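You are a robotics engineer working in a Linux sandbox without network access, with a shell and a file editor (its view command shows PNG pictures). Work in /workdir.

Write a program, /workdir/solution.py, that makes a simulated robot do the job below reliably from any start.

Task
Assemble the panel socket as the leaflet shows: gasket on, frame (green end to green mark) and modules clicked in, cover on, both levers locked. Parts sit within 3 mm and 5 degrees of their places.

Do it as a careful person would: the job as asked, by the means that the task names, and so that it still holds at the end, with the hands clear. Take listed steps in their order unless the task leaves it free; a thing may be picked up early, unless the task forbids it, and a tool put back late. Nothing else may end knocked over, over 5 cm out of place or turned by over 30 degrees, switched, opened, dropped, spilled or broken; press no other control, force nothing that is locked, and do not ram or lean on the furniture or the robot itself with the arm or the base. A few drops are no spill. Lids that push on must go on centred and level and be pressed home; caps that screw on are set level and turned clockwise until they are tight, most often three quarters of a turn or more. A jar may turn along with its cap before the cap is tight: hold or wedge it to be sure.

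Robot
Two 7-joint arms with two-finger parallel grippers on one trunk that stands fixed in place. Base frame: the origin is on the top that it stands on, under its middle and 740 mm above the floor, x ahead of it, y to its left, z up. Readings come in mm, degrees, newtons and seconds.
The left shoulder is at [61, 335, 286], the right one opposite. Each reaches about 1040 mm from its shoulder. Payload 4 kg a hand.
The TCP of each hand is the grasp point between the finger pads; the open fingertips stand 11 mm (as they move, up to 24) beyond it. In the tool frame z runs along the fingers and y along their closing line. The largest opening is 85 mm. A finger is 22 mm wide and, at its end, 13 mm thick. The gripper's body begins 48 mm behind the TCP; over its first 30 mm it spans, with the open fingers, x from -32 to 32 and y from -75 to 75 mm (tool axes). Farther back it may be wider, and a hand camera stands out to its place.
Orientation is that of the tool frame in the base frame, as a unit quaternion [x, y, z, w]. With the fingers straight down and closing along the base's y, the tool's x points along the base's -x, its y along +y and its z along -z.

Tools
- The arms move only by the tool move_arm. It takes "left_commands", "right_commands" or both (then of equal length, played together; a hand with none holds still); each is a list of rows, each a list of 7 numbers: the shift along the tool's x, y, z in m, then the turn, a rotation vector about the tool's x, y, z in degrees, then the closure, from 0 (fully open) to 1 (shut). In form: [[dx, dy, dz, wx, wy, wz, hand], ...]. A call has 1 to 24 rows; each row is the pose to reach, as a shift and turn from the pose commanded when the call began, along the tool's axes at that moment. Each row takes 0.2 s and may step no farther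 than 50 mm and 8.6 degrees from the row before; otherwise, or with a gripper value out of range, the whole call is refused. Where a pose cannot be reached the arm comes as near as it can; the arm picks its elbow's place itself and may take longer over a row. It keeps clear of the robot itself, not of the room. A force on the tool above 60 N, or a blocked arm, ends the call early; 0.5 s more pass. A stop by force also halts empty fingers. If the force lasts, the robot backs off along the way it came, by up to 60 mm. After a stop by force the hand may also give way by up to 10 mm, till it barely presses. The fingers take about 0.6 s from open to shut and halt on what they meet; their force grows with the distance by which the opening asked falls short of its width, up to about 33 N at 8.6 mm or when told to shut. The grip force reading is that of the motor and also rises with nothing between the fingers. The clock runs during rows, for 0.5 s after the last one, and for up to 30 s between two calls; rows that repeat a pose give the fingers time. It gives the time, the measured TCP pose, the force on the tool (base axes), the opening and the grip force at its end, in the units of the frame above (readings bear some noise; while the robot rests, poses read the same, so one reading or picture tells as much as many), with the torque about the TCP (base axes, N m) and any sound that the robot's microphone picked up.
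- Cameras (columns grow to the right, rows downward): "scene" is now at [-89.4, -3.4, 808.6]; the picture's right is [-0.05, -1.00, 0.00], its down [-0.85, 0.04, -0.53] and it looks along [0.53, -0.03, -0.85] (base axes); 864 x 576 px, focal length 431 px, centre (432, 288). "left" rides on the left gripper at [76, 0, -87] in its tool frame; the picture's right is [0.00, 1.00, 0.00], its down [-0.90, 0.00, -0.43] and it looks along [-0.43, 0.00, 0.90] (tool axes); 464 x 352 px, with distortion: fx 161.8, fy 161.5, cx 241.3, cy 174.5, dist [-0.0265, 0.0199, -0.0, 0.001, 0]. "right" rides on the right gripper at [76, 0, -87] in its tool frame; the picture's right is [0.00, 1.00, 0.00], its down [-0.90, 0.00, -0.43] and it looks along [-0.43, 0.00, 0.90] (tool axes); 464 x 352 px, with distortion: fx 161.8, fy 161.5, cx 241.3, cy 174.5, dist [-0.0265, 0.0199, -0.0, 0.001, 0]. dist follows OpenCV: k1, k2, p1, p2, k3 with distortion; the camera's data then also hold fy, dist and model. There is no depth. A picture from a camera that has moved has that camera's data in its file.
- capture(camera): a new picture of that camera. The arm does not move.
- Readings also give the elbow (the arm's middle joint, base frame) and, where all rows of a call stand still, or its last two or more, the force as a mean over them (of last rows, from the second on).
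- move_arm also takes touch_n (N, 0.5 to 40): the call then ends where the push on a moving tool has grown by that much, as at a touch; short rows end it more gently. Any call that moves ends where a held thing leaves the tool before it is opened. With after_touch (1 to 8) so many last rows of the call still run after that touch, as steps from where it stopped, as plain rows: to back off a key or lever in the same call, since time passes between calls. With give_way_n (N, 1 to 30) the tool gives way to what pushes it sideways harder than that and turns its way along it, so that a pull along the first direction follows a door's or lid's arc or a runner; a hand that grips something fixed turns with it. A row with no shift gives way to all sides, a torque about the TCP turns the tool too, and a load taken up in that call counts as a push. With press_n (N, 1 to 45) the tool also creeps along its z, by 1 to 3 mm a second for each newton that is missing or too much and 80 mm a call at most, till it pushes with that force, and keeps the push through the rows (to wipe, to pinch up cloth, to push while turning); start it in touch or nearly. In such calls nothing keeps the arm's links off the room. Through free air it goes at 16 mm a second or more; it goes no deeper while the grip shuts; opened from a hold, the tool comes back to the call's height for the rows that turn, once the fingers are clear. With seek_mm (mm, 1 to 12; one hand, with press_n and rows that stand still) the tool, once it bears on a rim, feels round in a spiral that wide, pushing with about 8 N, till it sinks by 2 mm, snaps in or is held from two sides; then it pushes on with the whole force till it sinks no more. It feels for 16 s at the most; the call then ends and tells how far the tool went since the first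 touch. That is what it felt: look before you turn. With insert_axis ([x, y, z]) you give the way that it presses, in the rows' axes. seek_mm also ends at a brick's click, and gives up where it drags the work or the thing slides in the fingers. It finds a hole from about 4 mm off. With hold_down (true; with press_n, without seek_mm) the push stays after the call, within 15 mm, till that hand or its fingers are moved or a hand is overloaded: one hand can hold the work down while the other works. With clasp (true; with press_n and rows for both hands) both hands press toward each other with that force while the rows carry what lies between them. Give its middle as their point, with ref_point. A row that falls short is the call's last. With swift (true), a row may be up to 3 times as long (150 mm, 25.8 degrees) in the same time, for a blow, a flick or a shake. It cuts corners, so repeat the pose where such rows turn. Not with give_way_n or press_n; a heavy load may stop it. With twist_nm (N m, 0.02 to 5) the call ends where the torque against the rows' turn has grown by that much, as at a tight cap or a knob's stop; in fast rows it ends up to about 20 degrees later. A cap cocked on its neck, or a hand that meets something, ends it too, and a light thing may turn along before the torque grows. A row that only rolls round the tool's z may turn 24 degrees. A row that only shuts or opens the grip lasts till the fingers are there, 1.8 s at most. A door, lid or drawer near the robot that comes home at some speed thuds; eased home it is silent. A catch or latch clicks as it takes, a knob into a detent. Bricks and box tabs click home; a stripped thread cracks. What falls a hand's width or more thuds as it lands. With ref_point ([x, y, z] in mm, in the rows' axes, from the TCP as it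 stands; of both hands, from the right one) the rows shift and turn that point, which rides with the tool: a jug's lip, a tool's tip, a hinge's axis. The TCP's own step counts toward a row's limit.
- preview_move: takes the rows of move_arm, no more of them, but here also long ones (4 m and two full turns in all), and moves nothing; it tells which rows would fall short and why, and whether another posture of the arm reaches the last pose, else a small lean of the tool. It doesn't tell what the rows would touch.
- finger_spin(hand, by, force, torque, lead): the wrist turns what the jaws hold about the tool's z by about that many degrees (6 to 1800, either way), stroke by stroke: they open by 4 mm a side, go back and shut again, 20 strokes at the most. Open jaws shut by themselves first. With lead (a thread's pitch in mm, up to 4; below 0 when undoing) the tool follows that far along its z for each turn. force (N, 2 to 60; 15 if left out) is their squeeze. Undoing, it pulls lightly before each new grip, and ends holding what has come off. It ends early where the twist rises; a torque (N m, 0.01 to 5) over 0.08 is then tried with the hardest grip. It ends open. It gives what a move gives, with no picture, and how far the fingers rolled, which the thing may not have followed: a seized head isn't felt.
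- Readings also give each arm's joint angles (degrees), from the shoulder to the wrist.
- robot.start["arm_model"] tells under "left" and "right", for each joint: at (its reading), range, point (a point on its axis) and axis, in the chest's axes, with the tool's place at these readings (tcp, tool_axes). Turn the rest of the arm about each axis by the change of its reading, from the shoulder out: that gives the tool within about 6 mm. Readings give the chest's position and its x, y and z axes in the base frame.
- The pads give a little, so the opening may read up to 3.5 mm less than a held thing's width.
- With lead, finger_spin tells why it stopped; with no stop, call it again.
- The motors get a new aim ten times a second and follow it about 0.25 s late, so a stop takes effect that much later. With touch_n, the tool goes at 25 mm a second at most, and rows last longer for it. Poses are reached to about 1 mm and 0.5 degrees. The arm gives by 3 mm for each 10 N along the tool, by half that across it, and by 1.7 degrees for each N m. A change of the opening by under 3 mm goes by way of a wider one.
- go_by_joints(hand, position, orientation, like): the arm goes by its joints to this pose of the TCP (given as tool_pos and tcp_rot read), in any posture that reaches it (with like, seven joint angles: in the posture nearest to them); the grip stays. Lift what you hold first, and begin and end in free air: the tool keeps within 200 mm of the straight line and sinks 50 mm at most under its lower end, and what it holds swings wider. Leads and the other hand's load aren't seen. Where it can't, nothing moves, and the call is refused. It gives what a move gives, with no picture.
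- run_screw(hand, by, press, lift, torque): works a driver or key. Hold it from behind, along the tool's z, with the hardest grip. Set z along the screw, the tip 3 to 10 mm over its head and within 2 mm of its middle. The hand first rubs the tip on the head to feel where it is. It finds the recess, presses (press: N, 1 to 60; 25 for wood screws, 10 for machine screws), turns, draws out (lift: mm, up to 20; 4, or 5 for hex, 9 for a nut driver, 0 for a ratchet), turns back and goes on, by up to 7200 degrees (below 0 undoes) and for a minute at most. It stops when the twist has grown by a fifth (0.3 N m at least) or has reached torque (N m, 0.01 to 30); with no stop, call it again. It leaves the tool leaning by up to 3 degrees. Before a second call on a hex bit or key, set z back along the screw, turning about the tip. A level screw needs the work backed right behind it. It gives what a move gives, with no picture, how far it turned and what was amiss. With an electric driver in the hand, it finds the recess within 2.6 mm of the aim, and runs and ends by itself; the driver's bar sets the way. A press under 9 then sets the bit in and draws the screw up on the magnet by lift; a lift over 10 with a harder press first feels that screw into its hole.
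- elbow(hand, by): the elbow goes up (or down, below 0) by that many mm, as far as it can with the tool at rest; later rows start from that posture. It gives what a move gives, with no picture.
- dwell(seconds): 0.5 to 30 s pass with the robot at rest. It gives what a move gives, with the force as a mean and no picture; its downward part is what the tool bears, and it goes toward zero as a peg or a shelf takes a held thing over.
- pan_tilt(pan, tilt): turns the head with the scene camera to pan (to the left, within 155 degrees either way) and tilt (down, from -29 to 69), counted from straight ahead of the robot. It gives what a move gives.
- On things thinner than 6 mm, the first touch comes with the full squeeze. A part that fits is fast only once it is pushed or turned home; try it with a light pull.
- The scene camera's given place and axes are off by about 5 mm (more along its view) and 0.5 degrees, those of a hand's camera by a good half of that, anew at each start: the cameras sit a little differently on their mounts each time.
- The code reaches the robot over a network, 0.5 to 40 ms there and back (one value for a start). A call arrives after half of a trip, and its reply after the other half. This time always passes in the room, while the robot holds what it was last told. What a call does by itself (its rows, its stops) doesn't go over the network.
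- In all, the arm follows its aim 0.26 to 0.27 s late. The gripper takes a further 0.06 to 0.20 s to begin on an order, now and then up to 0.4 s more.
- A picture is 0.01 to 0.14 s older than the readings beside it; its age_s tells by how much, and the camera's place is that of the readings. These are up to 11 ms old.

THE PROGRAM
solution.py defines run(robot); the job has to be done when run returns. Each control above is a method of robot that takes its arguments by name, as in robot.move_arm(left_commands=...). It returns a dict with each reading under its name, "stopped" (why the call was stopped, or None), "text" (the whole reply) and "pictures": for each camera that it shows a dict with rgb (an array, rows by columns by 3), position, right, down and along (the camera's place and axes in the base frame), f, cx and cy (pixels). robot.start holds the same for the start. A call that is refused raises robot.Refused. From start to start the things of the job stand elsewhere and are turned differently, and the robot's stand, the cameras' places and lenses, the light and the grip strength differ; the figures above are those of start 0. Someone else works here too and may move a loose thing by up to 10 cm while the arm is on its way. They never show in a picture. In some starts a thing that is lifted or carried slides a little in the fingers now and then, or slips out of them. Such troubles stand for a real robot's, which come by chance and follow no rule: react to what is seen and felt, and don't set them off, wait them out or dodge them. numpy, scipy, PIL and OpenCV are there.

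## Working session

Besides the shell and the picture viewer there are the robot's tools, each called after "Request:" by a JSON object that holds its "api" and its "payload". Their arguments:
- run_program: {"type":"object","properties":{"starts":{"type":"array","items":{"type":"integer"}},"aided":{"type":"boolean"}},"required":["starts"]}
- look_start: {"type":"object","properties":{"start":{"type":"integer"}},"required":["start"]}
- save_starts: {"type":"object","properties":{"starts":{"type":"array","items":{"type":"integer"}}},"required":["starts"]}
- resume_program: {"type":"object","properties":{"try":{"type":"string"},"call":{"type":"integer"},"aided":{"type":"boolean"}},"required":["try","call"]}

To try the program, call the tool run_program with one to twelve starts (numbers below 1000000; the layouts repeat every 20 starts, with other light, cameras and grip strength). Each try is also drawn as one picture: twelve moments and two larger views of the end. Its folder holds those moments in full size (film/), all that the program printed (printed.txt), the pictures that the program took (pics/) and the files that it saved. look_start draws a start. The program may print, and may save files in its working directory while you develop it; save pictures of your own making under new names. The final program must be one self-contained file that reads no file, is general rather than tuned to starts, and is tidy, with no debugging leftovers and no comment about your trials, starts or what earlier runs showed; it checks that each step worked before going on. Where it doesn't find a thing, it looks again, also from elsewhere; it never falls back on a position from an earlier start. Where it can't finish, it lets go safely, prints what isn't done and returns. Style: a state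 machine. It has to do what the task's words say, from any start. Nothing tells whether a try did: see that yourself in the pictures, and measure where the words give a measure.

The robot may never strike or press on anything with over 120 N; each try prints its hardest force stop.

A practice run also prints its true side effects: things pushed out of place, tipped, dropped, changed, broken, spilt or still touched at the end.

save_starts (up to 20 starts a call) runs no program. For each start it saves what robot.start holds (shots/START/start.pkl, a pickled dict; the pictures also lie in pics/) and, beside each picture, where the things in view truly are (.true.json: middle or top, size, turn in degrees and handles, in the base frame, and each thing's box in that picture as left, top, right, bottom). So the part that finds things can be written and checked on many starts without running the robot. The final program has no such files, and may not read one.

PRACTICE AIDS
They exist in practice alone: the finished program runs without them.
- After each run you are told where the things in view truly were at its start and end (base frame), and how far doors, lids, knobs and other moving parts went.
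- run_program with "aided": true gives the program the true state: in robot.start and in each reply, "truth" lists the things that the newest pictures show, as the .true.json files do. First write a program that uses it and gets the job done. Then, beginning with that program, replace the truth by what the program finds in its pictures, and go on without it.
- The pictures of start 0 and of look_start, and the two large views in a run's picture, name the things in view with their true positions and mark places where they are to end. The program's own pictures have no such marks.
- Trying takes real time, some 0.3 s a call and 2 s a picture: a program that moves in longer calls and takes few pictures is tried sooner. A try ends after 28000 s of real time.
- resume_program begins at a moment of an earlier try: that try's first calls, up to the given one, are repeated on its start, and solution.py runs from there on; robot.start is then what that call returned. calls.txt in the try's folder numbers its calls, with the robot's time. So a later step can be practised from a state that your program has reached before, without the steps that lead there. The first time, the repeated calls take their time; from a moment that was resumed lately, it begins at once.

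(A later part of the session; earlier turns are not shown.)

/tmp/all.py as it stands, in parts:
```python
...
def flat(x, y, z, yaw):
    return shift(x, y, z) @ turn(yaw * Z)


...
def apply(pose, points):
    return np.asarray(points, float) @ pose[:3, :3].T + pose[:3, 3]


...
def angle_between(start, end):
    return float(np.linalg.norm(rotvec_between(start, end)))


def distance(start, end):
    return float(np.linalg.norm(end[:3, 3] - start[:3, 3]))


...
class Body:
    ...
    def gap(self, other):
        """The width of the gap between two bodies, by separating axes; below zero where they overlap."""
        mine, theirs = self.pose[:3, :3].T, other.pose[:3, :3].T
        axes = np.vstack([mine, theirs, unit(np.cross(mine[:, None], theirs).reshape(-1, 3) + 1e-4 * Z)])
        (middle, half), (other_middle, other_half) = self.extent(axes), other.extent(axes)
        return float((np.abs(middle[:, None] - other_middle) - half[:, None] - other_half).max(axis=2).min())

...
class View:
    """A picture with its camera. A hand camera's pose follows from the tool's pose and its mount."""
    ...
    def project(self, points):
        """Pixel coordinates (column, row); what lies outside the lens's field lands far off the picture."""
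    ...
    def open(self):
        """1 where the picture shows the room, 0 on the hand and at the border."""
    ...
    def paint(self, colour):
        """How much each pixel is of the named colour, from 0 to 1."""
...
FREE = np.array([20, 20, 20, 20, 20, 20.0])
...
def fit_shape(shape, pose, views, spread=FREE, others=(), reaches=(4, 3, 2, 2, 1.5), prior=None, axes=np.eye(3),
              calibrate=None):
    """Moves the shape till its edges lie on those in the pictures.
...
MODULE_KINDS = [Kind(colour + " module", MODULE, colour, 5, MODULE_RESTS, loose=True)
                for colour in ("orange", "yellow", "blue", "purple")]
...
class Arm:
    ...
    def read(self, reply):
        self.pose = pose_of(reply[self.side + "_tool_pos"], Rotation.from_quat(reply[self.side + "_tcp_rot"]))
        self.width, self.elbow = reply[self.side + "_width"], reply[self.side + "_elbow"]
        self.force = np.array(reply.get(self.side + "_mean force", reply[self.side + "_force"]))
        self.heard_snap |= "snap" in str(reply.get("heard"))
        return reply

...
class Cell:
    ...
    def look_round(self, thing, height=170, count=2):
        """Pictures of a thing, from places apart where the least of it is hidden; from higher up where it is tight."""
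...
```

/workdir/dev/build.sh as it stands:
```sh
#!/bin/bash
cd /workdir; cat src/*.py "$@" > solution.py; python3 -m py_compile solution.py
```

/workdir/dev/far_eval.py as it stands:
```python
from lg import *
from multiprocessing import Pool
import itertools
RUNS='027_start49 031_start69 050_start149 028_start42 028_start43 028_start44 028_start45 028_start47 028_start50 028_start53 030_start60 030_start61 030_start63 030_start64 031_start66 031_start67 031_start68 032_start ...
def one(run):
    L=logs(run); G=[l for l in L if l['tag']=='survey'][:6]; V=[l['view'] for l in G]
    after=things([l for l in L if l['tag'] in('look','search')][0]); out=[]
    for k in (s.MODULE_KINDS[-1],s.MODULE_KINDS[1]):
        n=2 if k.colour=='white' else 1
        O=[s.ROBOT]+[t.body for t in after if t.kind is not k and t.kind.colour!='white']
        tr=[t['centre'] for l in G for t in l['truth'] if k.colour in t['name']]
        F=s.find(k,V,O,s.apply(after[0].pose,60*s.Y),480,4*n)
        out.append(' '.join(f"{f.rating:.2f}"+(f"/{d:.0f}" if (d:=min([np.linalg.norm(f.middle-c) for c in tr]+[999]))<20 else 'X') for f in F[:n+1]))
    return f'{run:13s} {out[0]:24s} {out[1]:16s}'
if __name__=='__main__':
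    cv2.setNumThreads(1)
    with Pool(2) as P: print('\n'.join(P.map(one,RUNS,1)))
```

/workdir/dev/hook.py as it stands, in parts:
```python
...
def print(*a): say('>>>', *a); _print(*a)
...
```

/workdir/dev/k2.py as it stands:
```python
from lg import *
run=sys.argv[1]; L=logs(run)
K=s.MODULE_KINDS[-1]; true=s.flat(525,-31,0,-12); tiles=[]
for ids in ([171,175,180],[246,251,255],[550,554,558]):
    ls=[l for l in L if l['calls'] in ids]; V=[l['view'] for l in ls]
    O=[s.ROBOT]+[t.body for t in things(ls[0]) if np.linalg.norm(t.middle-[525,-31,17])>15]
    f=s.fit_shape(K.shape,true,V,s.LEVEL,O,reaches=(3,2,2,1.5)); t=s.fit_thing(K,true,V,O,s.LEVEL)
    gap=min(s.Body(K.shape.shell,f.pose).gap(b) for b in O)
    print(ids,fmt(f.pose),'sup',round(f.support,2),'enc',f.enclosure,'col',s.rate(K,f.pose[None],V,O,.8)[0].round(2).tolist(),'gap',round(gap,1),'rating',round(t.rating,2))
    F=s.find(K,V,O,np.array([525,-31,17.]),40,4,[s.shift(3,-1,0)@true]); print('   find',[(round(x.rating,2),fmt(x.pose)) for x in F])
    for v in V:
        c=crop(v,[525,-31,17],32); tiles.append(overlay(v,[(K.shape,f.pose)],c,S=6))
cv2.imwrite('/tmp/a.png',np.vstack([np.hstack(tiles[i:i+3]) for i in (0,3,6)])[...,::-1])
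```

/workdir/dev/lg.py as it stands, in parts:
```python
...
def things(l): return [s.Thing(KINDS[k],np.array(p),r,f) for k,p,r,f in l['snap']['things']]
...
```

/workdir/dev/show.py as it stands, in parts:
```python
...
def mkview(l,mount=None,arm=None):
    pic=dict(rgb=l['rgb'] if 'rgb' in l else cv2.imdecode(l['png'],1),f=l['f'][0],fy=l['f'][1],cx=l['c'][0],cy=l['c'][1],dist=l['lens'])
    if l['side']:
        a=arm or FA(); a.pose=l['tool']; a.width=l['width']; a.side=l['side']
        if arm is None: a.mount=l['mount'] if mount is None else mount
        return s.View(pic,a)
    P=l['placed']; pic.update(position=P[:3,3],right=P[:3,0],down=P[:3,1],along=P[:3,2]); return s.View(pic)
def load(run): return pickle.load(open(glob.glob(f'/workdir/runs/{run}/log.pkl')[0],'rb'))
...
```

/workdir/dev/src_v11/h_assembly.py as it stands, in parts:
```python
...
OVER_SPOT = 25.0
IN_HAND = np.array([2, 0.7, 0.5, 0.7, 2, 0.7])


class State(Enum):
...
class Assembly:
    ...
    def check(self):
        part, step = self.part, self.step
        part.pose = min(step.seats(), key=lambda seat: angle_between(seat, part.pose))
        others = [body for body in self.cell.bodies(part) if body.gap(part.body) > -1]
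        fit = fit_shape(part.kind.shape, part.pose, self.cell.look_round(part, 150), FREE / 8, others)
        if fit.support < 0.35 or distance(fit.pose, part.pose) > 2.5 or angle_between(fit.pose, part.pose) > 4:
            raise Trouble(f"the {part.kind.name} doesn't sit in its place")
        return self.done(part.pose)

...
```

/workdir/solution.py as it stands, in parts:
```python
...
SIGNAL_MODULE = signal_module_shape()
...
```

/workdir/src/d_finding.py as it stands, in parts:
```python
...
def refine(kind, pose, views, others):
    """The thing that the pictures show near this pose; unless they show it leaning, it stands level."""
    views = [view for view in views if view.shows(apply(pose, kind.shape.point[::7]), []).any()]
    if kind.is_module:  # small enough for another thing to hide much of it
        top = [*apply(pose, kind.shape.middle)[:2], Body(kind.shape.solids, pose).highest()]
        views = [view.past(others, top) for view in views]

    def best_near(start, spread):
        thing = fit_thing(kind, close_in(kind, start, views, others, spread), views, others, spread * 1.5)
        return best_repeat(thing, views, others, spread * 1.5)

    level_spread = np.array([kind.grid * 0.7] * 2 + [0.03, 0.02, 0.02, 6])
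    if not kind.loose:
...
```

```bash
cd /workdir && cat > dev/chk_eval.py <<'E'
from lg import *
from multiprocessing import Pool
import itertools
def one(run):
    L=load(run); out=[]
    for key,g in itertools.groupby(L,key=lambda l:(l['tag'],l['snap']['left'])):
        G=list(g)
        if key[0]!='check' or G[0]['snap']['part'] is None: continue
        T=things(G[0]); p=T[G[0]['snap']['part']]; V=[mkview(l) for l in G]
        O=[b for b in [s.ROBOT]+[t.body for t in T if t is not p] if b.gap(p.body)>-1]
        tr=[t for l in G for t in l['truth'] if p.kind.name.split()[0] in t['name']]
        tr=min(tr,key=lambda t:np.linalg.norm(p.middle-t['centre']),default=None)
        r=[]
        for sp in (s.FREE/8,np.array([2.5,2.5,2.5,.1,.1,2.5]),s.FREE/200):
            f=s.fit_shape(p.kind.shape,p.pose,V,sp,O); r.append((f.support,s.distance(f.pose,p.pose),s.angle_between(f.pose,p.pose)))
        out.append((run,G[0]['calls'],p.kind.name,r,tr and (np.linalg.norm(p.middle-tr['centre']),tr.get('tilt'))))
    return out
if __name__=='__main__':
    cv2.setNumThreads(1)
    runs=[f.split('/')[1] for f in sorted(glob.glob('runs/*/log.pkl')) if f.split('/')[1]>'026']
    with Pool(2) as P: R=sum(P.map(one,runs,2),[])
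    pickle.dump(R,open('/tmp/chk.pkl','wb')); print(len(R))
    for run,c,n,r,tr in R:
        if r[0][0]<.5 or r[0][1]>1.9 or r[0][2]>2.5 or (tr and (tr[0]>2.2 or (tr[1] or 0)%180>2)): print(run,c,n[:6],' | '.join(f'{a:.2f} d{b:.1f} a{d:.1f}' for a,b,d in r),'true',tr and (round(tr[0],1),tr[1]))
E
OMP_NUM_THREADS=1 OPENBLAS_NUM_THREADS=1 python3 dev/chk_eval.py
```

```text
201
026_start26 124 gasket 0.84 d2.0 a0.4 | 0.85 d2.0 a0.1 | 0.59 d0.0 a0.0 true (np.float64(0.9), 0)
026_start26 964 cover 0.70 d1.8 a2.6 | 0.85 d0.5 a0.1 | 0.78 d0.1 a0.0 true (np.float64(0.8), 0)
026_start37 127 gasket 0.50 d2.0 a1.3 | 0.92 d1.0 a0.2 | 0.44 d0.1 a0.0 true (np.float64(0.7), 0)
027_start52 387 cover 0.72 d1.5 a2.8 | 0.81 d0.4 a0.2 | 0.75 d0.1 a0.0 true (np.float64(1.1), 0)
028_start43 161 gasket 0.32 d2.3 a0.8 | 0.76 d1.3 a0.2 | 0.55 d0.0 a0.0 true (np.float64(1.0), 0)
028_start50 165 gasket 0.44 d1.3 a4.5 | 0.45 d3.6 a0.1 | 0.31 d0.1 a0.0 true (np.float64(6.8), 6)
028_start50 190 gasket 0.46 d1.1 a5.3 | 0.46 d3.0 a0.4 | 0.31 d0.0 a0.0 true (np.float64(6.8), 6)
028_start50 214 gasket 0.47 d1.1 a4.6 | 0.46 d3.4 a0.4 | 0.29 d0.0 a0.0 true (np.float64(6.8), 6)
028_start50 263 gasket 0.44 d0.9 a5.6 | 0.44 d2.0 a0.0 | 0.24 d0.1 a0.0 true (np.float64(7.2), 6)
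028_start50 354 frame 0.60 d3.7 a5.2 | 0.58 d2.9 a0.3 | 0.25 d0.0 a0.0 true (np.float64(4.9), 0)
028_start50 994 cover 0.60 d3.6 a3.4 | 0.86 d3.3 a0.6 | 0.41 d0.0 a0.0 true (np.float64(2.8), 0)
030_start63 1124 cover 0.79 d2.1 a3.0 | 0.82 d0.8 a0.1 | 0.67 d0.1 a0.0 true (np.float64(0.8), 0)
031_start66 251 gasket 0.66 d2.0 a0.6 | 0.72 d2.0 a0.0 | 0.54 d0.0 a0.0 true (np.float64(1.1), 0)
031_start70 137 gasket 0.47 d2.8 a1.4 | 0.71 d1.3 a0.2 | 0.42 d0.1 a0.0 true (np.float64(0.7), 0)
031_start70 1436 cover 0.67 d1.3 a2.6 | 0.80 d0.6 a0.0 | 0.74 d0.0 a0.0 true (np.float64(0.7), 0)
032_start72 1371 cover 0.73 d1.9 a2.8 | 0.82 d0.7 a0.1 | 0.64 d0.1 a0.0 true (np.float64(1.0), 0)
033_start72 1133 cover 0.69 d2.2 a2.7 | 0.80 d1.2 a0.1 | 0.62 d0.1 a0.0 true (np.float64(1.1), 0)
034_start81 495 cover 0.71 d1.5 a3.1 | 0.78 d0.2 a0.1 | 0.76 d0.0 a0.0 true None
034_start83 568 cover 0.74 d1.7 a2.7 | 0.82 d0.7 a0.0 | 0.73 d0.1 a0.0 true None
034_start86 456 cover 0.81 d1.6 a2.6 | 0.85 d0.6 a0.1 | 0.77 d0.1 a0.0 true None
035_start88 179 gasket 0.75 d2.0 a0.7 | 0.75 d1.1 a0.1 | 0.53 d0.1 a0.0 true (np.float64(1.1), 0)
035_start90 198 gasket 0.64 d2.5 a2.8 | 0.54 d2.0 a1.9 | 0.39 d0.0 a0.0 true (np.float64(5.5), 5)
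035_start90 223 gasket 0.79 d4.1 a5.1 | 0.53 d1.0 a0.2 | 0.55 d0.0 a0.0 true (np.float64(5.5), 5)
035_start90 248 gasket 0.76 d4.2 a5.4 | 0.52 d1.2 a0.2 | 0.47 d0.0 a0.0 true (np.float64(5.5), 5)
035_start90 1183 cover 0.75 d1.8 a3.2 | 0.77 d0.7 a0.4 | 0.63 d0.1 a0.0 true (np.float64(1.1), 0)
038_start66 335 gasket 0.63 d2.0 a0.8 | 0.72 d2.0 a0.1 | 0.49 d0.0 a0.0 true (np.float64(0.7), 0)
038_start77 323 gasket 0.94 d2.0 a0.3 | 0.94 d2.1 a0.1 | 0.65 d0.0 a0.0 true (np.float64(0.7), 0)
039_start91 404 cover 0.71 d1.6 a3.1 | 0.84 d0.4 a0.1 | 0.81 d0.1 a0.0 true None
039_start93 136 gasket 0.45 d0.6 a1.0 | 0.46 d0.6 a0.1 | 0.49 d0.1 a0.0 true None
048_start106 138 gasket 0.78 d1.9 a1.2 | 0.89 d1.7 a0.0 | 0.56 d0.0 a0.0 true (np.float64(0.9), 0)
050_start149 325 gasket 0.69 d2.0 a0.8 | 0.65 d1.6 a0.1 | 0.55 d0.0 a0.0 true (np.float64(1.1), 0)
050_start149 780 cover 0.66 d2.5 a5.4 | 0.69 d0.8 a0.1 | 0.54 d0.1 a0.0 true (np.float64(0.6), 0)
```

```bash
cd /workdir && python3 - <<'E'
p='src/h_assembly.py'; t=open(p).read()
t=t.replace('''        fit = fit_shape(part.kind.shape, part.pose, self.cell.look_round(part, 150), FREE / 8, others)
''','''        views = self.cell.look_round(part, 150)
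        free, level = (fit_shape(part.kind.shape, part.pose, views, spread, others) for spread in (FREE / 8, SEATED))
        fit = level if level.support > max(free.support, 0.6) else free
''')
t=t.replace('''IN_HAND = np.array([2, 0.7, 0.5, 0.7, 2, 0.7])
''','''IN_HAND = np.array([2, 0.7, 0.5, 0.7, 2, 0.7])
SEATED = np.array([2.5, 2.5, 2.5, 0.1, 0.1, 2.5])
''')
open(p,'w').write(t)
import pickle
R=pickle.load(open('/tmp/chk.pkl','rb')); ok=lambda r:not(r[0]<.35 or r[1]>2.5 or r[2]>4)
for run,c,n,r,tr in R:
    a=ok(r[0]); b=ok(r[1] if r[1][0]>max(r[0][0],.6) else r[0])
    if not(a and b) or (tr and tr[0]>2.5): print(run,c,n,'old',a,'new',b,tr and (round(float(tr[0]),1),tr[1]))
E
sed -i 's/^    L=logs(run); G=/    if not any(l["truth"] for l in load(run)): return run+" no truth"\n    L=logs(run); G=/' dev/far_eval.py
export OMP_NUM_THREADS=1 OPENBLAS_NUM_THREADS=1; SRC=/workdir/dev/src_v11 python3 dev/far_eval.py > /tmp/fo.txt; python3 dev/far_eval.py > /tmp/fn.txt; paste /tmp/fo.txt <(cut -c14- /tmp/fn.txt)
```

```text
028_start43 161 gasket old False new True (1.0, 0)
028_start50 165 gasket old False new False (6.8, 6)
028_start50 190 gasket old False new False (6.8, 6)
028_start50 214 gasket old False new False (6.8, 6)
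028_start50 263 gasket old False new False (7.2, 6)
028_start50 354 frame old False new False (4.9, 0)
028_start50 994 cover old False new False (2.8, 0)
031_start70 137 gasket old False new True (0.7, 0)
035_start90 198 gasket old False new False (5.5, 5)
035_start90 223 gasket old False new False (5.5, 5)
035_start90 248 gasket old False new False (5.5, 5)
050_start149 780 cover old False new True (0.6, 0)
027_start49   0.65/1                   0.60/0 0.18X    	 0.65/1                   0.59/0 0.19X    
031_start69   0.77/1                   0.69/0 0.18X    	 0.77/1                   0.69/0 0.18X    
050_start149  0.61/1 0.08X 0.03X       0.58/1 0.13X    	 0.61/1 0.09X 0.05X       0.58/1 0.18X    
028_start42   0.77/1 0.71/1            0.65/1 0.25X    	 0.77/1 0.71/1            0.65/1 0.44X    
028_start43   0.63/1 0.47/2 0.16X      0.73/1 0.07X    	 0.63/1 0.48/2 0.15X      0.73/1 0.08X    
028_start44   0.77/1 0.69/0 0.16X      0.28/1 0.20X    	 0.78/1 0.69/0 0.14X      0.28/1 0.18X    
028_start45   0.72/1 0.67/0 0.16X      0.65/1 0.20X    	 0.72/1 0.67/0 0.25X      0.64/1 0.20X    
028_start47   0.77/0 0.74/0 0.10X      0.61/0 0.23X    	 0.77/0 0.74/0 0.15X      0.62/0 0.23X    
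028_start50   0.67/1 0.65/0 0.09X      0.58/2 0.22X    	 0.68/1 0.65/0 0.27X      0.59/2 0.29X    
028_start53   0.84/0 0.81/1            0.81/1 0.36X    	 0.84/0 0.81/1            0.81/1 0.39X    
030_start60   0.71/1 0.67/0 0.41X      0.67/1 0.18X    	 0.72/0 0.71/1 0.41X      0.67/1 0.18X    
030_start61   0.69/0 0.64/0 0.11X      0.54/2 0.26X    	 0.69/0 0.64/0 0.13X      0.55/2 0.31X    
030_start63   0.75/1 0.67/1            0.76/0 0.14X    	 0.75/1 0.67/1            0.76/0 0.12X    
030_start64   0.63/1 0.62/1 0.03X      0.47/1 0.11X    	 0.63/1 0.62/1 0.08X      0.47/1 0.20X    
031_start66   0.68/1 0.17/13 0.05X     0.61/1 0.07X    	 0.68/1 0.17/13 0.11X     0.61/1 0.07X    
031_start67   0.82/1 0.77/0            0.76/0 0.24X    	 0.82/1 0.77/0            0.77/0 0.24X    
031_start68   0.78/0 0.70/1            0.70/1 0.18X    	 0.78/0 0.70/1            0.70/1 0.30X    
032_start72   0.69/0 0.67/0 0.17X      0.62/0 0.23X    	 0.69/0 0.67/0 0.17X      0.62/0 0.23X    
032_start75   0.73/0 0.72/1            0.65/1 0.32X    	 0.73/0 0.72/1            0.65/1 0.41X    
033_start76   0.81/2 0.74/1 0.10X      0.48/3 0.18X    	 0.81/2 0.74/1 0.10X      0.49/2 0.18X    
034_start79 no truth	o truth
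039_start91 no truth	o truth
039_start94 no truth	o truth
039_start98 no truth	o truth
```

```bash
cd /workdir && python3 - <<'E'
p='src/d_finding.py'; t=open(p).read()
t=t.replace('''    if kind.is_module:  # small enough for another thing to hide much of it
''','''    if kind.shape is SIGNAL_MODULE:  # so faint that the edges of a thing in front of it would mislead the search
''')
open(p,'w').write(t)
E
bash dev/build.sh && cp -r src dev/src_v12 && diff solution.py runs/047_start140/solution.py; awk 'length>120' solution.py | wc -l; python3 dev/k2.py 050_start149 | grep find
```

```text
435,443c435
<         self.open = self.open * cv2.erode(mask, np.ones((7, 7)))
< 
<     def past(self, others, place):
<         """A copy of the view that ignores where other things hide what lies below this place and round it."""
<         span = np.arange(-40, 41, 2.0)
<         points = place + np.dstack(np.meshgrid(span, span, 0)).reshape(-1, 3)
<         view = copy(self)
<         view.ignore(points[~self.shows(points, others)])
<         return view
---
>         self.open *= cv2.erode(mask, np.ones((7, 7)))
913,915d904
<     if kind.shape is SIGNAL_MODULE:  # so faint that the edges of a thing in front of it would mislead the search
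<         top = [*apply(pose, kind.shape.middle)[:2], Body(kind.shape.solids, pose).highest()]
<         views = [view.past(others, top) for view in views]
1640d1628
< SEATED = np.array([2.5, 2.5, 2.5, 0.1, 0.1, 2.5])
2066,2068c2054
<         views = self.cell.look_round(part, 150)
<         free, level = (fit_shape(part.kind.shape, part.pose, views, spread, others) for spread in (FREE / 8, SEATED))
<         fit = level if level.support > max(free.support, 0.6) else free
---
>         fit = fit_shape(part.kind.shape, part.pose, self.cell.look_round(part, 150), FREE / 8, others)
0
   find [(0.71, '[525.  -31.3  -0. ] r[ -0.   -0.  168.3]')]
   find [(0.66, '[524.9 -31.1  -0. ] r[  0.   0. -11.]')]
   find [(0.6, '[525.2 -31.3  -0.1] r[  0.   -0.  169.3]')]
```

Request:
{"api": "run_program", "payload": {"starts": [169,189,156,157,158,159,160,161]}}

```text
start 169: the simulator could not run this start; take another

start 189: the program ran to its end; ended at 975 s after 631 calls; force stops 0; side effects: none; picture: runs/051_start189/film.png
truly, at the start (base frame, mm): gasket middle [287.0, 188.0, 17.0], turned 135.0 degrees; socket cover middle [113.0, 116.0, 30.0], turned 147.0 degrees; module frame middle [559.0, 55.0, 11.0], turned 134.0 degrees; orange power module middle [560.0, -271.0, 17.0], turned -132.0 degrees; white signal module middle [525.0, -31.0, 17.0], turned -12.0 degrees; blue air module middle [455.0, -181.0, 17.0], turned -64.0 degrees; white signal module middle [326.0, 54.0, 17.0], turned -113.0 degrees; purple data module middle [316.0, -89.0, 17.0], turned 100.0 degrees; yellow brake module middle [412.0, -82.0, 17.0], turned 88.0 degrees; left locking lever middle [511.0, -17.0, 52.0], turned to 45.0 degrees (shut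 0.0, open 45.0); right locking lever middle [408.0, 87.0, 52.0], turned to 45.0 degrees (shut 0.0, open 45.0); module stand middle [605.0, -152.0, 6.0], turned 135.0 degrees; leaflet middle [231.0, -247.0, 133.0], turned 132.0 degrees; ribbed parts board middle [227.0, 128.0, 7.0], turned 135.0 degrees
truly, at the end (base frame, mm): gasket middle [460.0, 35.0, 65.0], turned 135.0 degrees; socket cover middle [460.0, 35.0, 88.0], turned 135.0 degrees; module frame middle [459.0, 36.0, 75.0], turned 135.0 degrees; orange power module middle [491.0, 4.0, 84.0], turned -45.0 degrees; white signal module middle [453.0, 42.0, 84.0], turned -45.0 degrees; blue air module middle [466.0, 29.0, 84.0], turned -45.0 degrees; white signal module middle [478.0, 17.0, 84.0], turned -45.0 degrees; purple data module middle [441.0, 54.0, 84.0], turned 135.0 degrees; yellow brake module middle [428.0, 66.0, 84.0], turned 135.0 degrees; connector hood middle [494.0, -719.0, 28.0], turned 140.0 degrees
truly, parts that move: left locking lever turns from 0 (shut) to 45 (open) degrees: 45 at the start, -0 to 45 on the way, 0 at the end; right locking lever turns from 0 (shut) to 45 (open) degrees: 45 at the start, -0 to 45 on the way, -0 at the end
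grasp: the frame didn't come free
look: the white module is no longer where it was
The socket is assembled.

start 156: the program ran to its end; ended at 697 s after 463 calls; force stops 0; side effects: none; picture: runs/051_start156/film.png
truly, at the start (base frame, mm): gasket middle [381.0, 133.0, 17.0], turned 133.0 degrees; socket cover middle [453.0, -60.0, 27.0], turned 126.0 degrees; module frame middle [282.0, 119.0, 22.0], turned -23.0 degrees; orange power module middle [446.0, -225.0, 17.0], turned 30.0 degrees; white signal module middle [550.0, -154.0, 17.0], turned -52.0 degrees; blue air module middle [761.0, -299.0, 17.0], turned -96.0 degrees; white signal module middle [546.0, 100.0, 17.0], turned 54.0 degrees; purple data module middle [412.0, -190.0, 17.0], turned -70.0 degrees; yellow brake module middle [705.0, -112.0, 17.0], turned 7.0 degrees; leaflet middle [305.0, -314.0, 133.0], turned 135.0 degrees; right locking lever middle [478.0, 16.0, 52.0], turned to 45.0 degrees (shut 0.0, open 45.0); left locking lever middle [582.0, -87.0, 52.0], turned to 45.0 degrees (shut 0.0, open 45.0); ribbed parts board middle [319.0, 75.0, 7.0], turned 133.0 degrees; module stand middle [675.0, -223.0, 6.0], turned 135.0 degrees
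truly, at the end (base frame, mm): gasket middle [531.0, -35.0, 65.0], turned -45.0 degrees; socket cover middle [530.0, -35.0, 88.0], turned 135.0 degrees; module frame middle [529.0, -34.0, 75.0], turned 135.0 degrees; orange power module middle [562.0, -66.0, 84.0], turned 135.0 degrees; white signal module middle [549.0, -54.0, 84.0], turned -45.0 degrees; blue air module middle [537.0, -42.0, 84.0], turned -45.0 degrees; white signal module middle [524.0, -29.0, 84.0], turned -45.0 degrees; purple data module middle [512.0, -17.0, 84.0], turned -45.0 degrees
truly, parts that move: right locking lever turns from 0 (shut) to 45 (open) degrees: 45 at the start, -0 to 45 on the way, 0 at the end; left locking lever turns from 0 (shut) to 45 (open) degrees: 45 at the start, -0 to 45 on the way, -0 at the end
The socket is assembled.

start 157: the program ran to its end; ended at 682 s after 459 calls; force stops 0; side effects: none; picture: runs/051_start157/film.png
truly, at the start (base frame, mm): gasket middle [357.0, 193.0, 17.0], turned 137.0 degrees; socket cover middle [382.0, -37.0, 21.0], turned -110.0 degrees; module frame middle [266.0, 173.0, 23.0], turned 150.0 degrees; orange power module middle [545.0, -386.0, 17.0], turned -66.0 degrees; white signal module middle [658.0, -28.0, 17.0], turned 30.0 degrees; blue air module middle [733.0, -324.0, 17.0], turned 53.0 degrees; white signal module middle [598.0, 21.0, 17.0], turned -24.0 degrees; purple data module middle [534.0, -292.0, 17.0], turned 117.0 degrees; yellow brake module middle [438.0, -148.0, 17.0], turned -176.0 degrees; left locking lever middle [582.0, -87.0, 52.0], turned to 45.0 degrees (shut 0.0, open 45.0); right locking lever middle [478.0, 16.0, 52.0], turned to 45.0 degrees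 (shut 0.0, open 45.0); module stand middle [675.0, -223.0, 6.0], turned 135.0 degrees; leaflet middle [222.0, -239.0, 133.0], turned 134.0 degrees; ribbed parts board middle [299.0, 131.0, 7.0], turned 137.0 degrees
truly, at the end (base frame, mm): gasket middle [530.0, -35.0, 65.0], turned -45.0 degrees; socket cover middle [531.0, -35.0, 88.0], turned 135.0 degrees; module frame middle [529.0, -34.0, 75.0], turned 135.0 degrees; orange power module middle [561.0, -66.0, 84.0], turned -45.0 degrees; white signal module middle [524.0, -29.0, 84.0], turned -46.0 degrees; blue air module middle [537.0, -42.0, 84.0], turned 135.0 degrees; white signal module middle [549.0, -54.0, 84.0], turned -45.0 degrees; purple data module middle [512.0, -17.0, 84.0], turned 135.0 degrees; yellow brake module middle [499.0, -4.0, 84.0], turned -45.0 degrees
truly, parts that move: left locking lever turns from 0 (shut) to 45 (open) degrees: 45 at the start, -0 to 45 on the way, 0.1 at the end; right locking lever turns from 0 (shut) to 45 (open) degrees: 45 at the start, -0 to 45 on the way, 0.1 at the end
The socket is assembled.

start 158: the program ran to its end; ended at 703 s after 475 calls; force stops 0; side effects: none; picture: runs/051_start158/film.png
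truly, at the start (base frame, mm): gasket middle [278.0, 213.0, 17.0], turned 141.0 degrees; socket cover middle [298.0, -6.0, 21.0], turned 14.0 degrees; module frame middle [172.0, 115.0, 22.0], turned -121.0 degrees; orange power module middle [361.0, -74.0, 17.0], turned 114.0 degrees; white signal module middle [753.0, -202.0, 17.0], turned 118.0 degrees; blue air module middle [361.0, -129.0, 17.0], turned 128.0 degrees; white signal module middle [461.0, -76.0, 17.0], turned 133.0 degrees; purple data module middle [517.0, -78.0, 17.0], turned -148.0 degrees; yellow brake module middle [553.0, -22.0, 17.0], turned 40.0 degrees; module stand middle [605.0, -152.0, 6.0], turned 135.0 degrees; right locking lever middle [408.0, 87.0, 52.0], turned to 45.0 degrees (shut 0.0, open 45.0); left locking lever middle [511.0, -17.0, 52.0], turned to 45.0 degrees (shut 0.0, open 45.0); leaflet middle [227.0, -240.0, 133.0], turned 132.0 degrees; ribbed parts board middle [224.0, 147.0, 7.0], turned 141.0 degrees
truly, at the end (base frame, mm): gasket middle [460.0, 35.0, 65.0], turned 135.0 degrees; socket cover middle [460.0, 35.0, 88.0], turned 135.0 degrees; module frame middle [459.0, 36.0, 75.0], turned 135.0 degrees; orange power module middle [491.0, 4.0, 84.0], turned 135.0 degrees; white signal module middle [453.0, 42.0, 84.0], turned 135.0 degrees; blue air module middle [466.0, 29.0, 84.0], turned 135.0 degrees; white signal module middle [478.0, 17.0, 84.0], turned 135.0 degrees; purple data module middle [441.0, 54.0, 84.0], turned -45.0 degrees; yellow brake module middle [429.0, 66.0, 84.0], turned -45.0 degrees; connector hood middle [494.0, -719.0, 28.0], turned 140.0 degrees
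truly, parts that move: right locking lever turns from 0 (shut) to 45 (open) degrees: 45 at the start, -0 to 45 on the way, -0 at the end; left locking lever turns from 0 (shut) to 45 (open) degrees: 45 at the start, -0 to 45 on the way, 0 at the end
The socket is assembled.

start 159: the program ran to its end; ended at 1045 s after 589 calls; force stops 0; side effects: none; picture: runs/051_start159/film.png
truly, at the start (base frame, mm): gasket middle [626.0, 316.0, 17.0], turned 14.0 degrees; socket cover middle [568.0, 480.0, 35.0], turned -152.0 degrees; module frame middle [607.0, 399.0, 25.0], turned 14.0 degrees; orange power module middle [304.0, 213.0, 17.0], turned -51.0 degrees; white signal module middle [197.0, -55.0, 17.0], turned -59.0 degrees; blue air module middle [382.0, 113.0, 17.0], turned 147.0 degrees; white signal module middle [272.0, 256.0, 17.0], turned -159.0 degrees; purple data module middle [397.0, 22.0, 17.0], turned 172.0 degrees; yellow brake module middle [563.0, 221.0, 17.0], turned -9.0 degrees; left locking lever middle [408.0, 125.0, 52.0], turned to 45.0 degrees (shut 0.0, open 45.0); module stand middle [272.0, 32.0, 6.0], turned 45.0 degrees; right locking lever middle [511.0, 229.0, 52.0], turned to 45.0 degrees (shut 0.0, open 45.0); leaflet middle [287.0, 519.0, 133.0], turned 32.0 degrees; ribbed parts board middle [606.0, 399.0, 7.0], turned 14.0 degrees
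truly, at the end (base frame, mm): gasket middle [460.0, 177.0, 65.0], turned 45.0 degrees; socket cover middle [568.0, 480.0, 35.0], turned -152.0 degrees; module frame middle [461.0, 178.0, 75.0], turned 45.0 degrees; orange power module middle [429.0, 146.0, 84.0], turned -135.0 degrees; white signal module middle [441.0, 158.0, 84.0], turned -135.0 degrees; blue air module middle [382.0, 113.0, 17.0], turned 147.0 degrees; white signal module middle [272.0, 256.0, 17.0], turned -159.0 degrees; purple data module middle [397.0, 22.0, 17.0], turned 172.0 degrees; yellow brake module middle [563.0, 221.0, 17.0], turned -9.0 degrees; leaflet middle [287.0, 519.0, 133.0], turned 32.0 degrees
truly, parts that move: left locking lever turns from 0 (shut) to 45 (open) degrees: 45 at the start, 45 to 45 on the way, 45 at the end; right locking lever turns from 0 (shut) to 45 (open) degrees: 45 at the start, 45 to 45 on the way, 45 at the end
search: the blue module isn't found
search: the blue module isn't found
search: the blue module isn't found
search: the blue module isn't found
search: the blue module isn't found
search: the blue module isn't found
Not done: blue module, white module, purple module, yellow module, cover, lever at the green end, lever at the plain end

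start 160: the program ran to its end; ended at 723 s after 493 calls; force stops 0; side effects: none; picture: runs/051_start160/film.png
truly, at the start (base frame, mm): gasket middle [708.0, 126.0, 17.0], turned 70.0 degrees; socket cover middle [589.0, 178.0, 31.0], turned 150.0 degrees; module frame middle [412.0, 131.0, 11.0], turned 118.0 degrees; orange power module middle [319.0, -18.0, 17.0], turned -146.0 degrees; white signal module middle [375.0, -233.0, 17.0], turned -140.0 degrees; blue air module middle [247.0, 36.0, 17.0], turned -89.0 degrees; white signal module middle [504.0, 56.0, 17.0], turned 135.0 degrees; purple data module middle [440.0, -167.0, 17.0], turned -130.0 degrees; yellow brake module middle [157.0, -214.0, 17.0], turned -170.0 degrees; left locking lever middle [408.0, -87.0, 52.0], turned to 45.0 degrees (shut 0.0, open 45.0); leaflet middle [224.0, 242.0, 133.0], turned 48.0 degrees; right locking lever middle [511.0, 16.0, 52.0], turned to 45.0 degrees (shut 0.0, open 45.0); module stand middle [272.0, -180.0, 6.0], turned 45.0 degrees; ribbed parts board middle [628.0, 155.0, 7.0], turned 70.0 degrees
truly, at the end (base frame, mm): gasket middle [460.0, -35.0, 65.0], turned 45.0 degrees; socket cover middle [459.0, -35.0, 88.0], turned 45.0 degrees
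truly, parts that move: left locking lever turns from 0 (shut) to 45 (open) degrees: 45 at the start, -0 to 45 on the way, 0 at the end; right locking lever turns from 0 (shut) to 45 (open) degrees: 45 at the start, -0 to 45 on the way, -0 at the end
The socket is assembled.

start 161: the program ran to its end; ended at 667 s after 467 calls; force stops 0; side effects: none; picture: runs/051_start161/film.png
truly, at the start (base frame, mm): gasket middle [711.0, 214.0, 17.0], turned 45.0 degrees; socket cover middle [590.0, 334.0, 35.0], turned 45.0 degrees; module frame middle [651.0, 275.0, 25.0], turned 45.0 degrees; orange power module middle [279.0, 73.0, 17.0], turned -141.0 degrees; white signal module middle [524.0, 143.0, 17.0], turned -31.0 degrees; blue air module middle [222.0, -27.0, 17.0], turned 8.0 degrees; white signal module middle [405.0, 162.0, 17.0], turned 147.0 degrees; purple data module middle [179.0, 30.0, 17.0], turned 155.0 degrees; yellow brake module middle [694.0, 89.0, 17.0], turned -8.0 degrees; leaflet middle [335.0, 354.0, 133.0], turned 51.0 degrees; left locking lever middle [478.0, -17.0, 52.0], turned to 45.0 degrees (shut 0.0, open 45.0); right locking lever middle [582.0, 87.0, 52.0], turned to 45.0 degrees (shut 0.0, open 45.0); module stand middle [343.0, -110.0, 6.0], turned 45.0 degrees; ribbed parts board middle [650.0, 274.0, 7.0], turned 45.0 degrees
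truly, at the end (base frame, mm): gasket middle [530.0, 35.0, 65.0], turned 45.0 degrees; socket cover middle [530.0, 35.0, 88.0], turned 45.0 degrees
truly, parts that move: left locking lever turns from 0 (shut) to 45 (open) degrees: 45 at the start, -0 to 45 on the way, -0 at the end; right locking lever turns from 0 (shut) to 45 (open) degrees: 45 at the start, -0 to 45 on the way, -0 at the end
The socket is assembled.
```

```bash
cd /workdir && cat > /tmp/crops.py <<'E'
import sys, glob, json, os, numpy as np, cv2
def proj(d, P):
    L = (P - d['position']) @ np.array([d['right'], d['down'], d['along']]).T
    x, y = L[..., 0] / L[..., 2], L[..., 1] / L[..., 2]
    k1, k2, p1, p2, k3 = d.get('dist', [0] * 5); r2 = x * x + y * y; s = 1 + r2 * (k1 + r2 * k2)
    return np.stack([x * s * d['f'] + d['cx'], y * s * d.get('fy', d['f']) + d['cy']], -1), L[..., 2]
run=sys.argv[1]; P=np.array(list(map(float,sys.argv[2].split(',')))); t=[]
for f in sorted(glob.glob(f'runs/{run}/pics/*.json')):
    d=json.load(open(f))
    if 'scene' in f or 'position' not in d or 'true' in f: continue
    (u,v),z=proj(d,P); dist=np.linalg.norm(P-d['position'])
    if z<50 or dist>float(sys.argv[3]) or not(30<u<434 and 30<v<215): continue
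    im=cv2.imread(f[:-4]+'png')[int(v)-30:int(v)+30,int(u)-30:int(u)+30]; im=cv2.resize(im,(180,180),interpolation=cv2.INTER_CUBIC)
    cv2.putText(im,os.path.basename(f)[:5]+f' {dist:.0f}',(2,12),0,.45,(0,0,255)); t.append(im)
t=t[:48]
while len(t)%8: t.append(np.zeros_like(t[0]))
cv2.imwrite('/tmp/a.png',np.vstack([np.hstack(t[i:i+8]) for i in range(0,len(t),8)]))
E
python3 /tmp/crops.py 051_start159 382,113,25 330; bash dev/build.sh dev/hook.py
```

```text
(no output)
```

View /tmp/a.png

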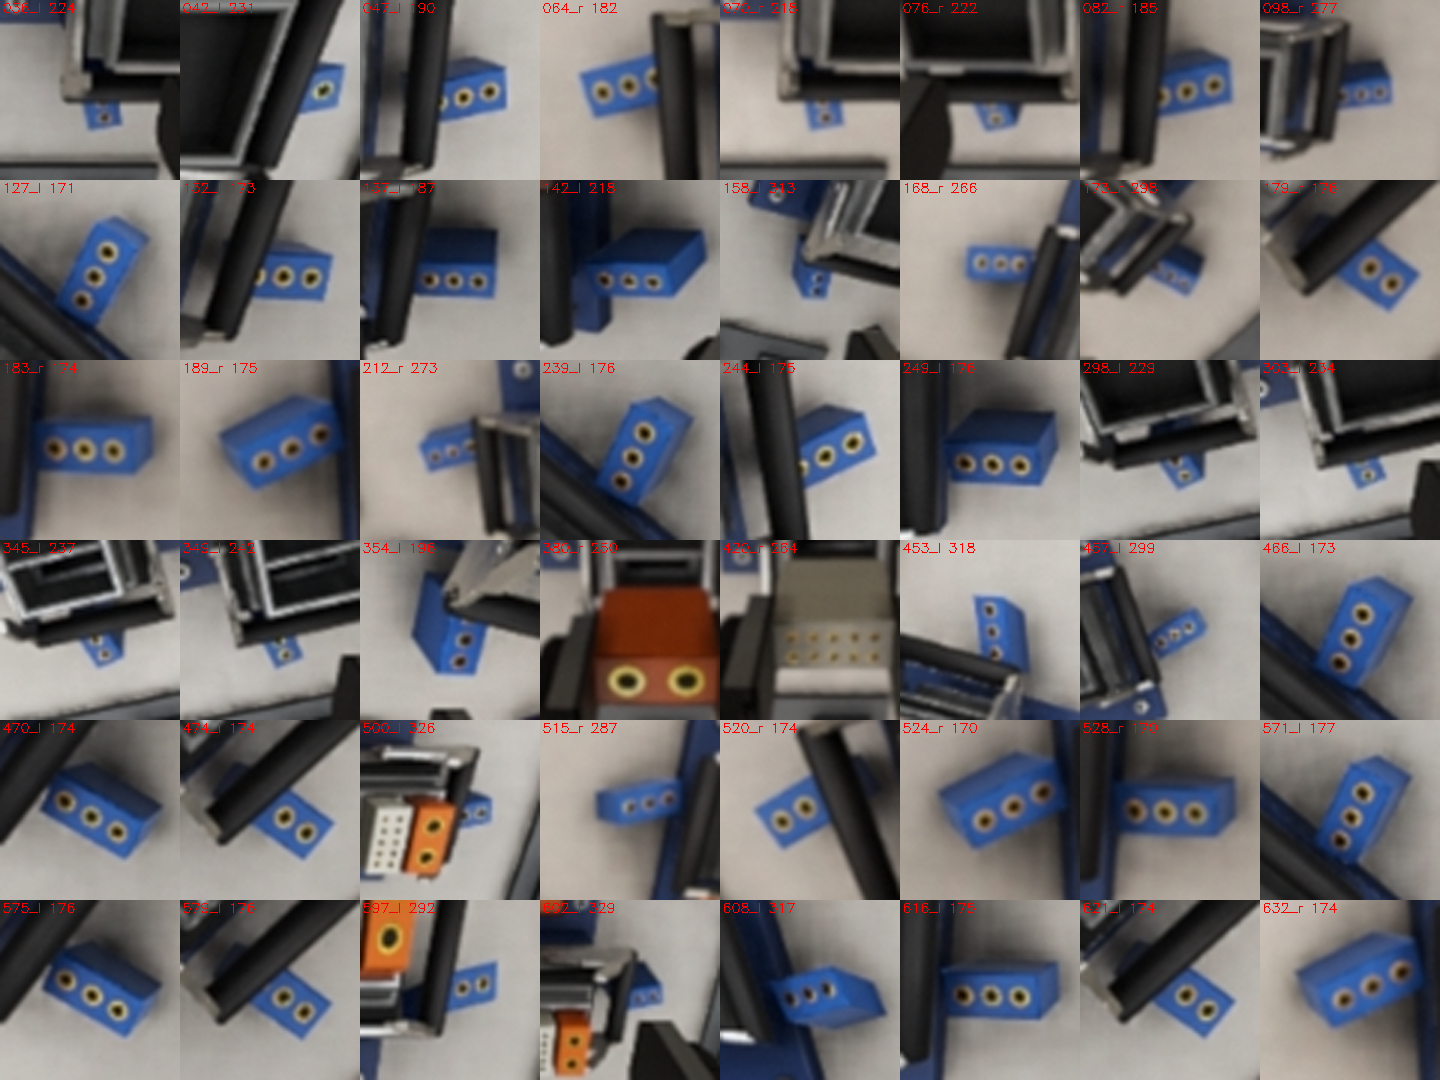

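```bash
cd /workdir && cat > dev/k3.py <<'E'
from lg import *
import json
run='051_start159'; K=s.MODULE_KINDS[2]; true=s.flat(382,113,0,147)
for n in '127_left 132_left 179_right 183_right 189_right 239_left 249_left 466_left 470_left 524_right 528_right'.split():
    d=json.load(open(f'runs/{run}/pics/{n}.json')); d['rgb']=cv2.imread(f'runs/{run}/pics/{n}.png')[...,::-1]
    v=s.View(d); h,sa,b=v.tones
    px=v.project(s.apply(true,[[(x,y,34) for x in(-5,5) for y in(-12,-5,5,12)]]))
    c=v.project(s.apply(true,(0,0,34))).astype(int); w=np.s_[c[1]-10:c[1]+10,c[0]-10:c[0]+10]; m=(sa[w]>.4)&(h[w]>190)&(h[w]<240)&(b[w]>.6)
    print(n,'hue',np.percentile(h[w][m],[10,50,90]).round().tolist(),'sat',np.median(sa[w][m]).round(2),'bright',np.percentile(b[w][m],[10,50,90]).round(2).tolist(),'paint',v.paint('blue')[w][m].mean().round(2))
E
python3 dev/k3.py
```

```text
127_left hue [219.0, 220.0, 222.0] sat 0.66 bright [0.68, 0.81, 0.9] paint 0.75
132_left hue [219.0, 220.0, 222.0] sat 0.6 bright [0.69, 0.84, 0.92] paint 0.82
179_right hue [220.0, 221.0, 223.0] sat 0.6 bright [0.71, 0.81, 0.86] paint 0.81
183_right hue [220.0, 221.0, 222.0] sat 0.62 bright [0.68, 0.78, 0.84] paint 0.73
189_right hue [218.0, 220.0, 222.0] sat 0.65 bright [0.75, 0.85, 0.95] paint 0.9
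239_left hue [219.0, 220.0, 222.0] sat 0.67 bright [0.68, 0.81, 0.89] paint 0.77
249_left hue [220.0, 221.0, 223.0] sat 0.59 bright [0.63, 0.75, 0.83] paint 0.51
466_left hue [219.0, 220.0, 223.0] sat 0.67 bright [0.67, 0.79, 0.87] paint 0.72
470_left hue [219.0, 220.0, 222.0] sat 0.6 bright [0.69, 0.86, 0.92] paint 0.83
524_right hue [219.0, 220.0, 223.0] sat 0.64 bright [0.73, 0.83, 0.91] paint 0.87
528_right hue [220.0, 221.0, 223.0] sat 0.61 bright [0.64, 0.73, 0.79] paint 0.49
```

Request:
{"api": "run_program", "payload": {"starts": [159,189], "aided": true}}

```text
start 159: the program ran to its end; ended at 1052 s after 668 calls; force stops 0; side effects: none; picture: runs/052_start159/film.png
truly, at the start (base frame, mm): gasket middle [626.0, 316.0, 17.0], turned 14.0 degrees; socket cover middle [568.0, 480.0, 35.0], turned -152.0 degrees; module frame middle [607.0, 399.0, 25.0], turned 14.0 degrees; orange power module middle [304.0, 213.0, 17.0], turned -51.0 degrees; white signal module middle [197.0, -55.0, 17.0], turned -59.0 degrees; blue air module middle [382.0, 113.0, 17.0], turned 147.0 degrees; white signal module middle [272.0, 256.0, 17.0], turned -159.0 degrees; purple data module middle [397.0, 22.0, 17.0], turned 172.0 degrees; yellow brake module middle [563.0, 221.0, 17.0], turned -9.0 degrees; left locking lever middle [408.0, 125.0, 52.0], turned to 45.0 degrees (shut 0.0, open 45.0); module stand middle [272.0, 32.0, 6.0], turned 45.0 degrees; right locking lever middle [511.0, 229.0, 52.0], turned to 45.0 degrees (shut 0.0, open 45.0); leaflet middle [287.0, 519.0, 133.0], turned 32.0 degrees; ribbed parts board middle [606.0, 399.0, 7.0], turned 14.0 degrees
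truly, at the end (base frame, mm): gasket middle [460.0, 177.0, 65.0], turned 45.0 degrees; socket cover middle [460.0, 177.0, 88.0], turned -135.0 degrees; leaflet middle [287.0, 519.0, 133.0], turned 32.0 degrees
truly, parts that move: left locking lever turns from 0 (shut) to 45 (open) degrees: 45 at the start, -0 to 45 on the way, 0 at the end; right locking lever turns from 0 (shut) to 45 (open) degrees: 45 at the start, -0 to 45 on the way, -0 at the end
search: the blue module isn't found
search: the blue module isn't found
The socket is assembled.
troubles 2 moves 0 cpu172 391 MB

start 189: the program ran to its end; ended at 1440 s after 942 calls; force stops 0; side effects: none; picture: runs/052_start189/film.png
truly, at the start (base frame, mm): gasket middle [287.0, 188.0, 17.0], turned 135.0 degrees; socket cover middle [113.0, 116.0, 30.0], turned 147.0 degrees; module frame middle [559.0, 55.0, 11.0], turned 134.0 degrees; orange power module middle [560.0, -271.0, 17.0], turned -132.0 degrees; white signal module middle [525.0, -31.0, 17.0], turned -12.0 degrees; blue air module middle [455.0, -181.0, 17.0], turned -64.0 degrees; white signal module middle [326.0, 54.0, 17.0], turned -113.0 degrees; purple data module middle [316.0, -89.0, 17.0], turned 100.0 degrees; yellow brake module middle [412.0, -82.0, 17.0], turned 88.0 degrees; left locking lever middle [511.0, -17.0, 52.0], turned to 45.0 degrees (shut 0.0, open 45.0); right locking lever middle [408.0, 87.0, 52.0], turned to 45.0 degrees (shut 0.0, open 45.0); module stand middle [605.0, -152.0, 6.0], turned 135.0 degrees; leaflet middle [231.0, -247.0, 133.0], turned 132.0 degrees; ribbed parts board middle [227.0, 128.0, 7.0], turned 135.0 degrees
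truly, at the end (base frame, mm): gasket middle [459.0, 35.0, 65.0], turned 135.0 degrees; socket cover middle [459.0, 36.0, 88.0], turned 135.0 degrees; white signal module middle [453.0, 42.0, 84.0], turned -45.0 degrees; blue air module middle [466.0, 29.0, 84.0], turned -45.0 degrees; purple data module middle [441.0, 54.0, 84.0], turned 135.0 degrees; yellow brake module middle [429.0, 66.0, 84.0], turned 135.0 degrees; connector hood middle [481.0, -742.0, 28.0], turned 146.0 degrees
truly, parts that move: left locking lever turns from 0 (shut) to 45 (open) degrees: 45 at the start, -0 to 45 on the way, -0 at the end; right locking lever turns from 0 (shut) to 45 (open) degrees: 45 at the start, -0 to 45 on the way, -0 at the end
grasp: the fingers met something beside the part
insert: the right arm was stopped on its way
recover: the blue module has been dropped
set_down: the right arm was stopped on its way
recover: the blue module has been dropped
insert: the right arm was stopped on its way
recover: the purple module has been dropped
The socket is assembled.
troubles 4 moves 0 cpu284 393 MB
```

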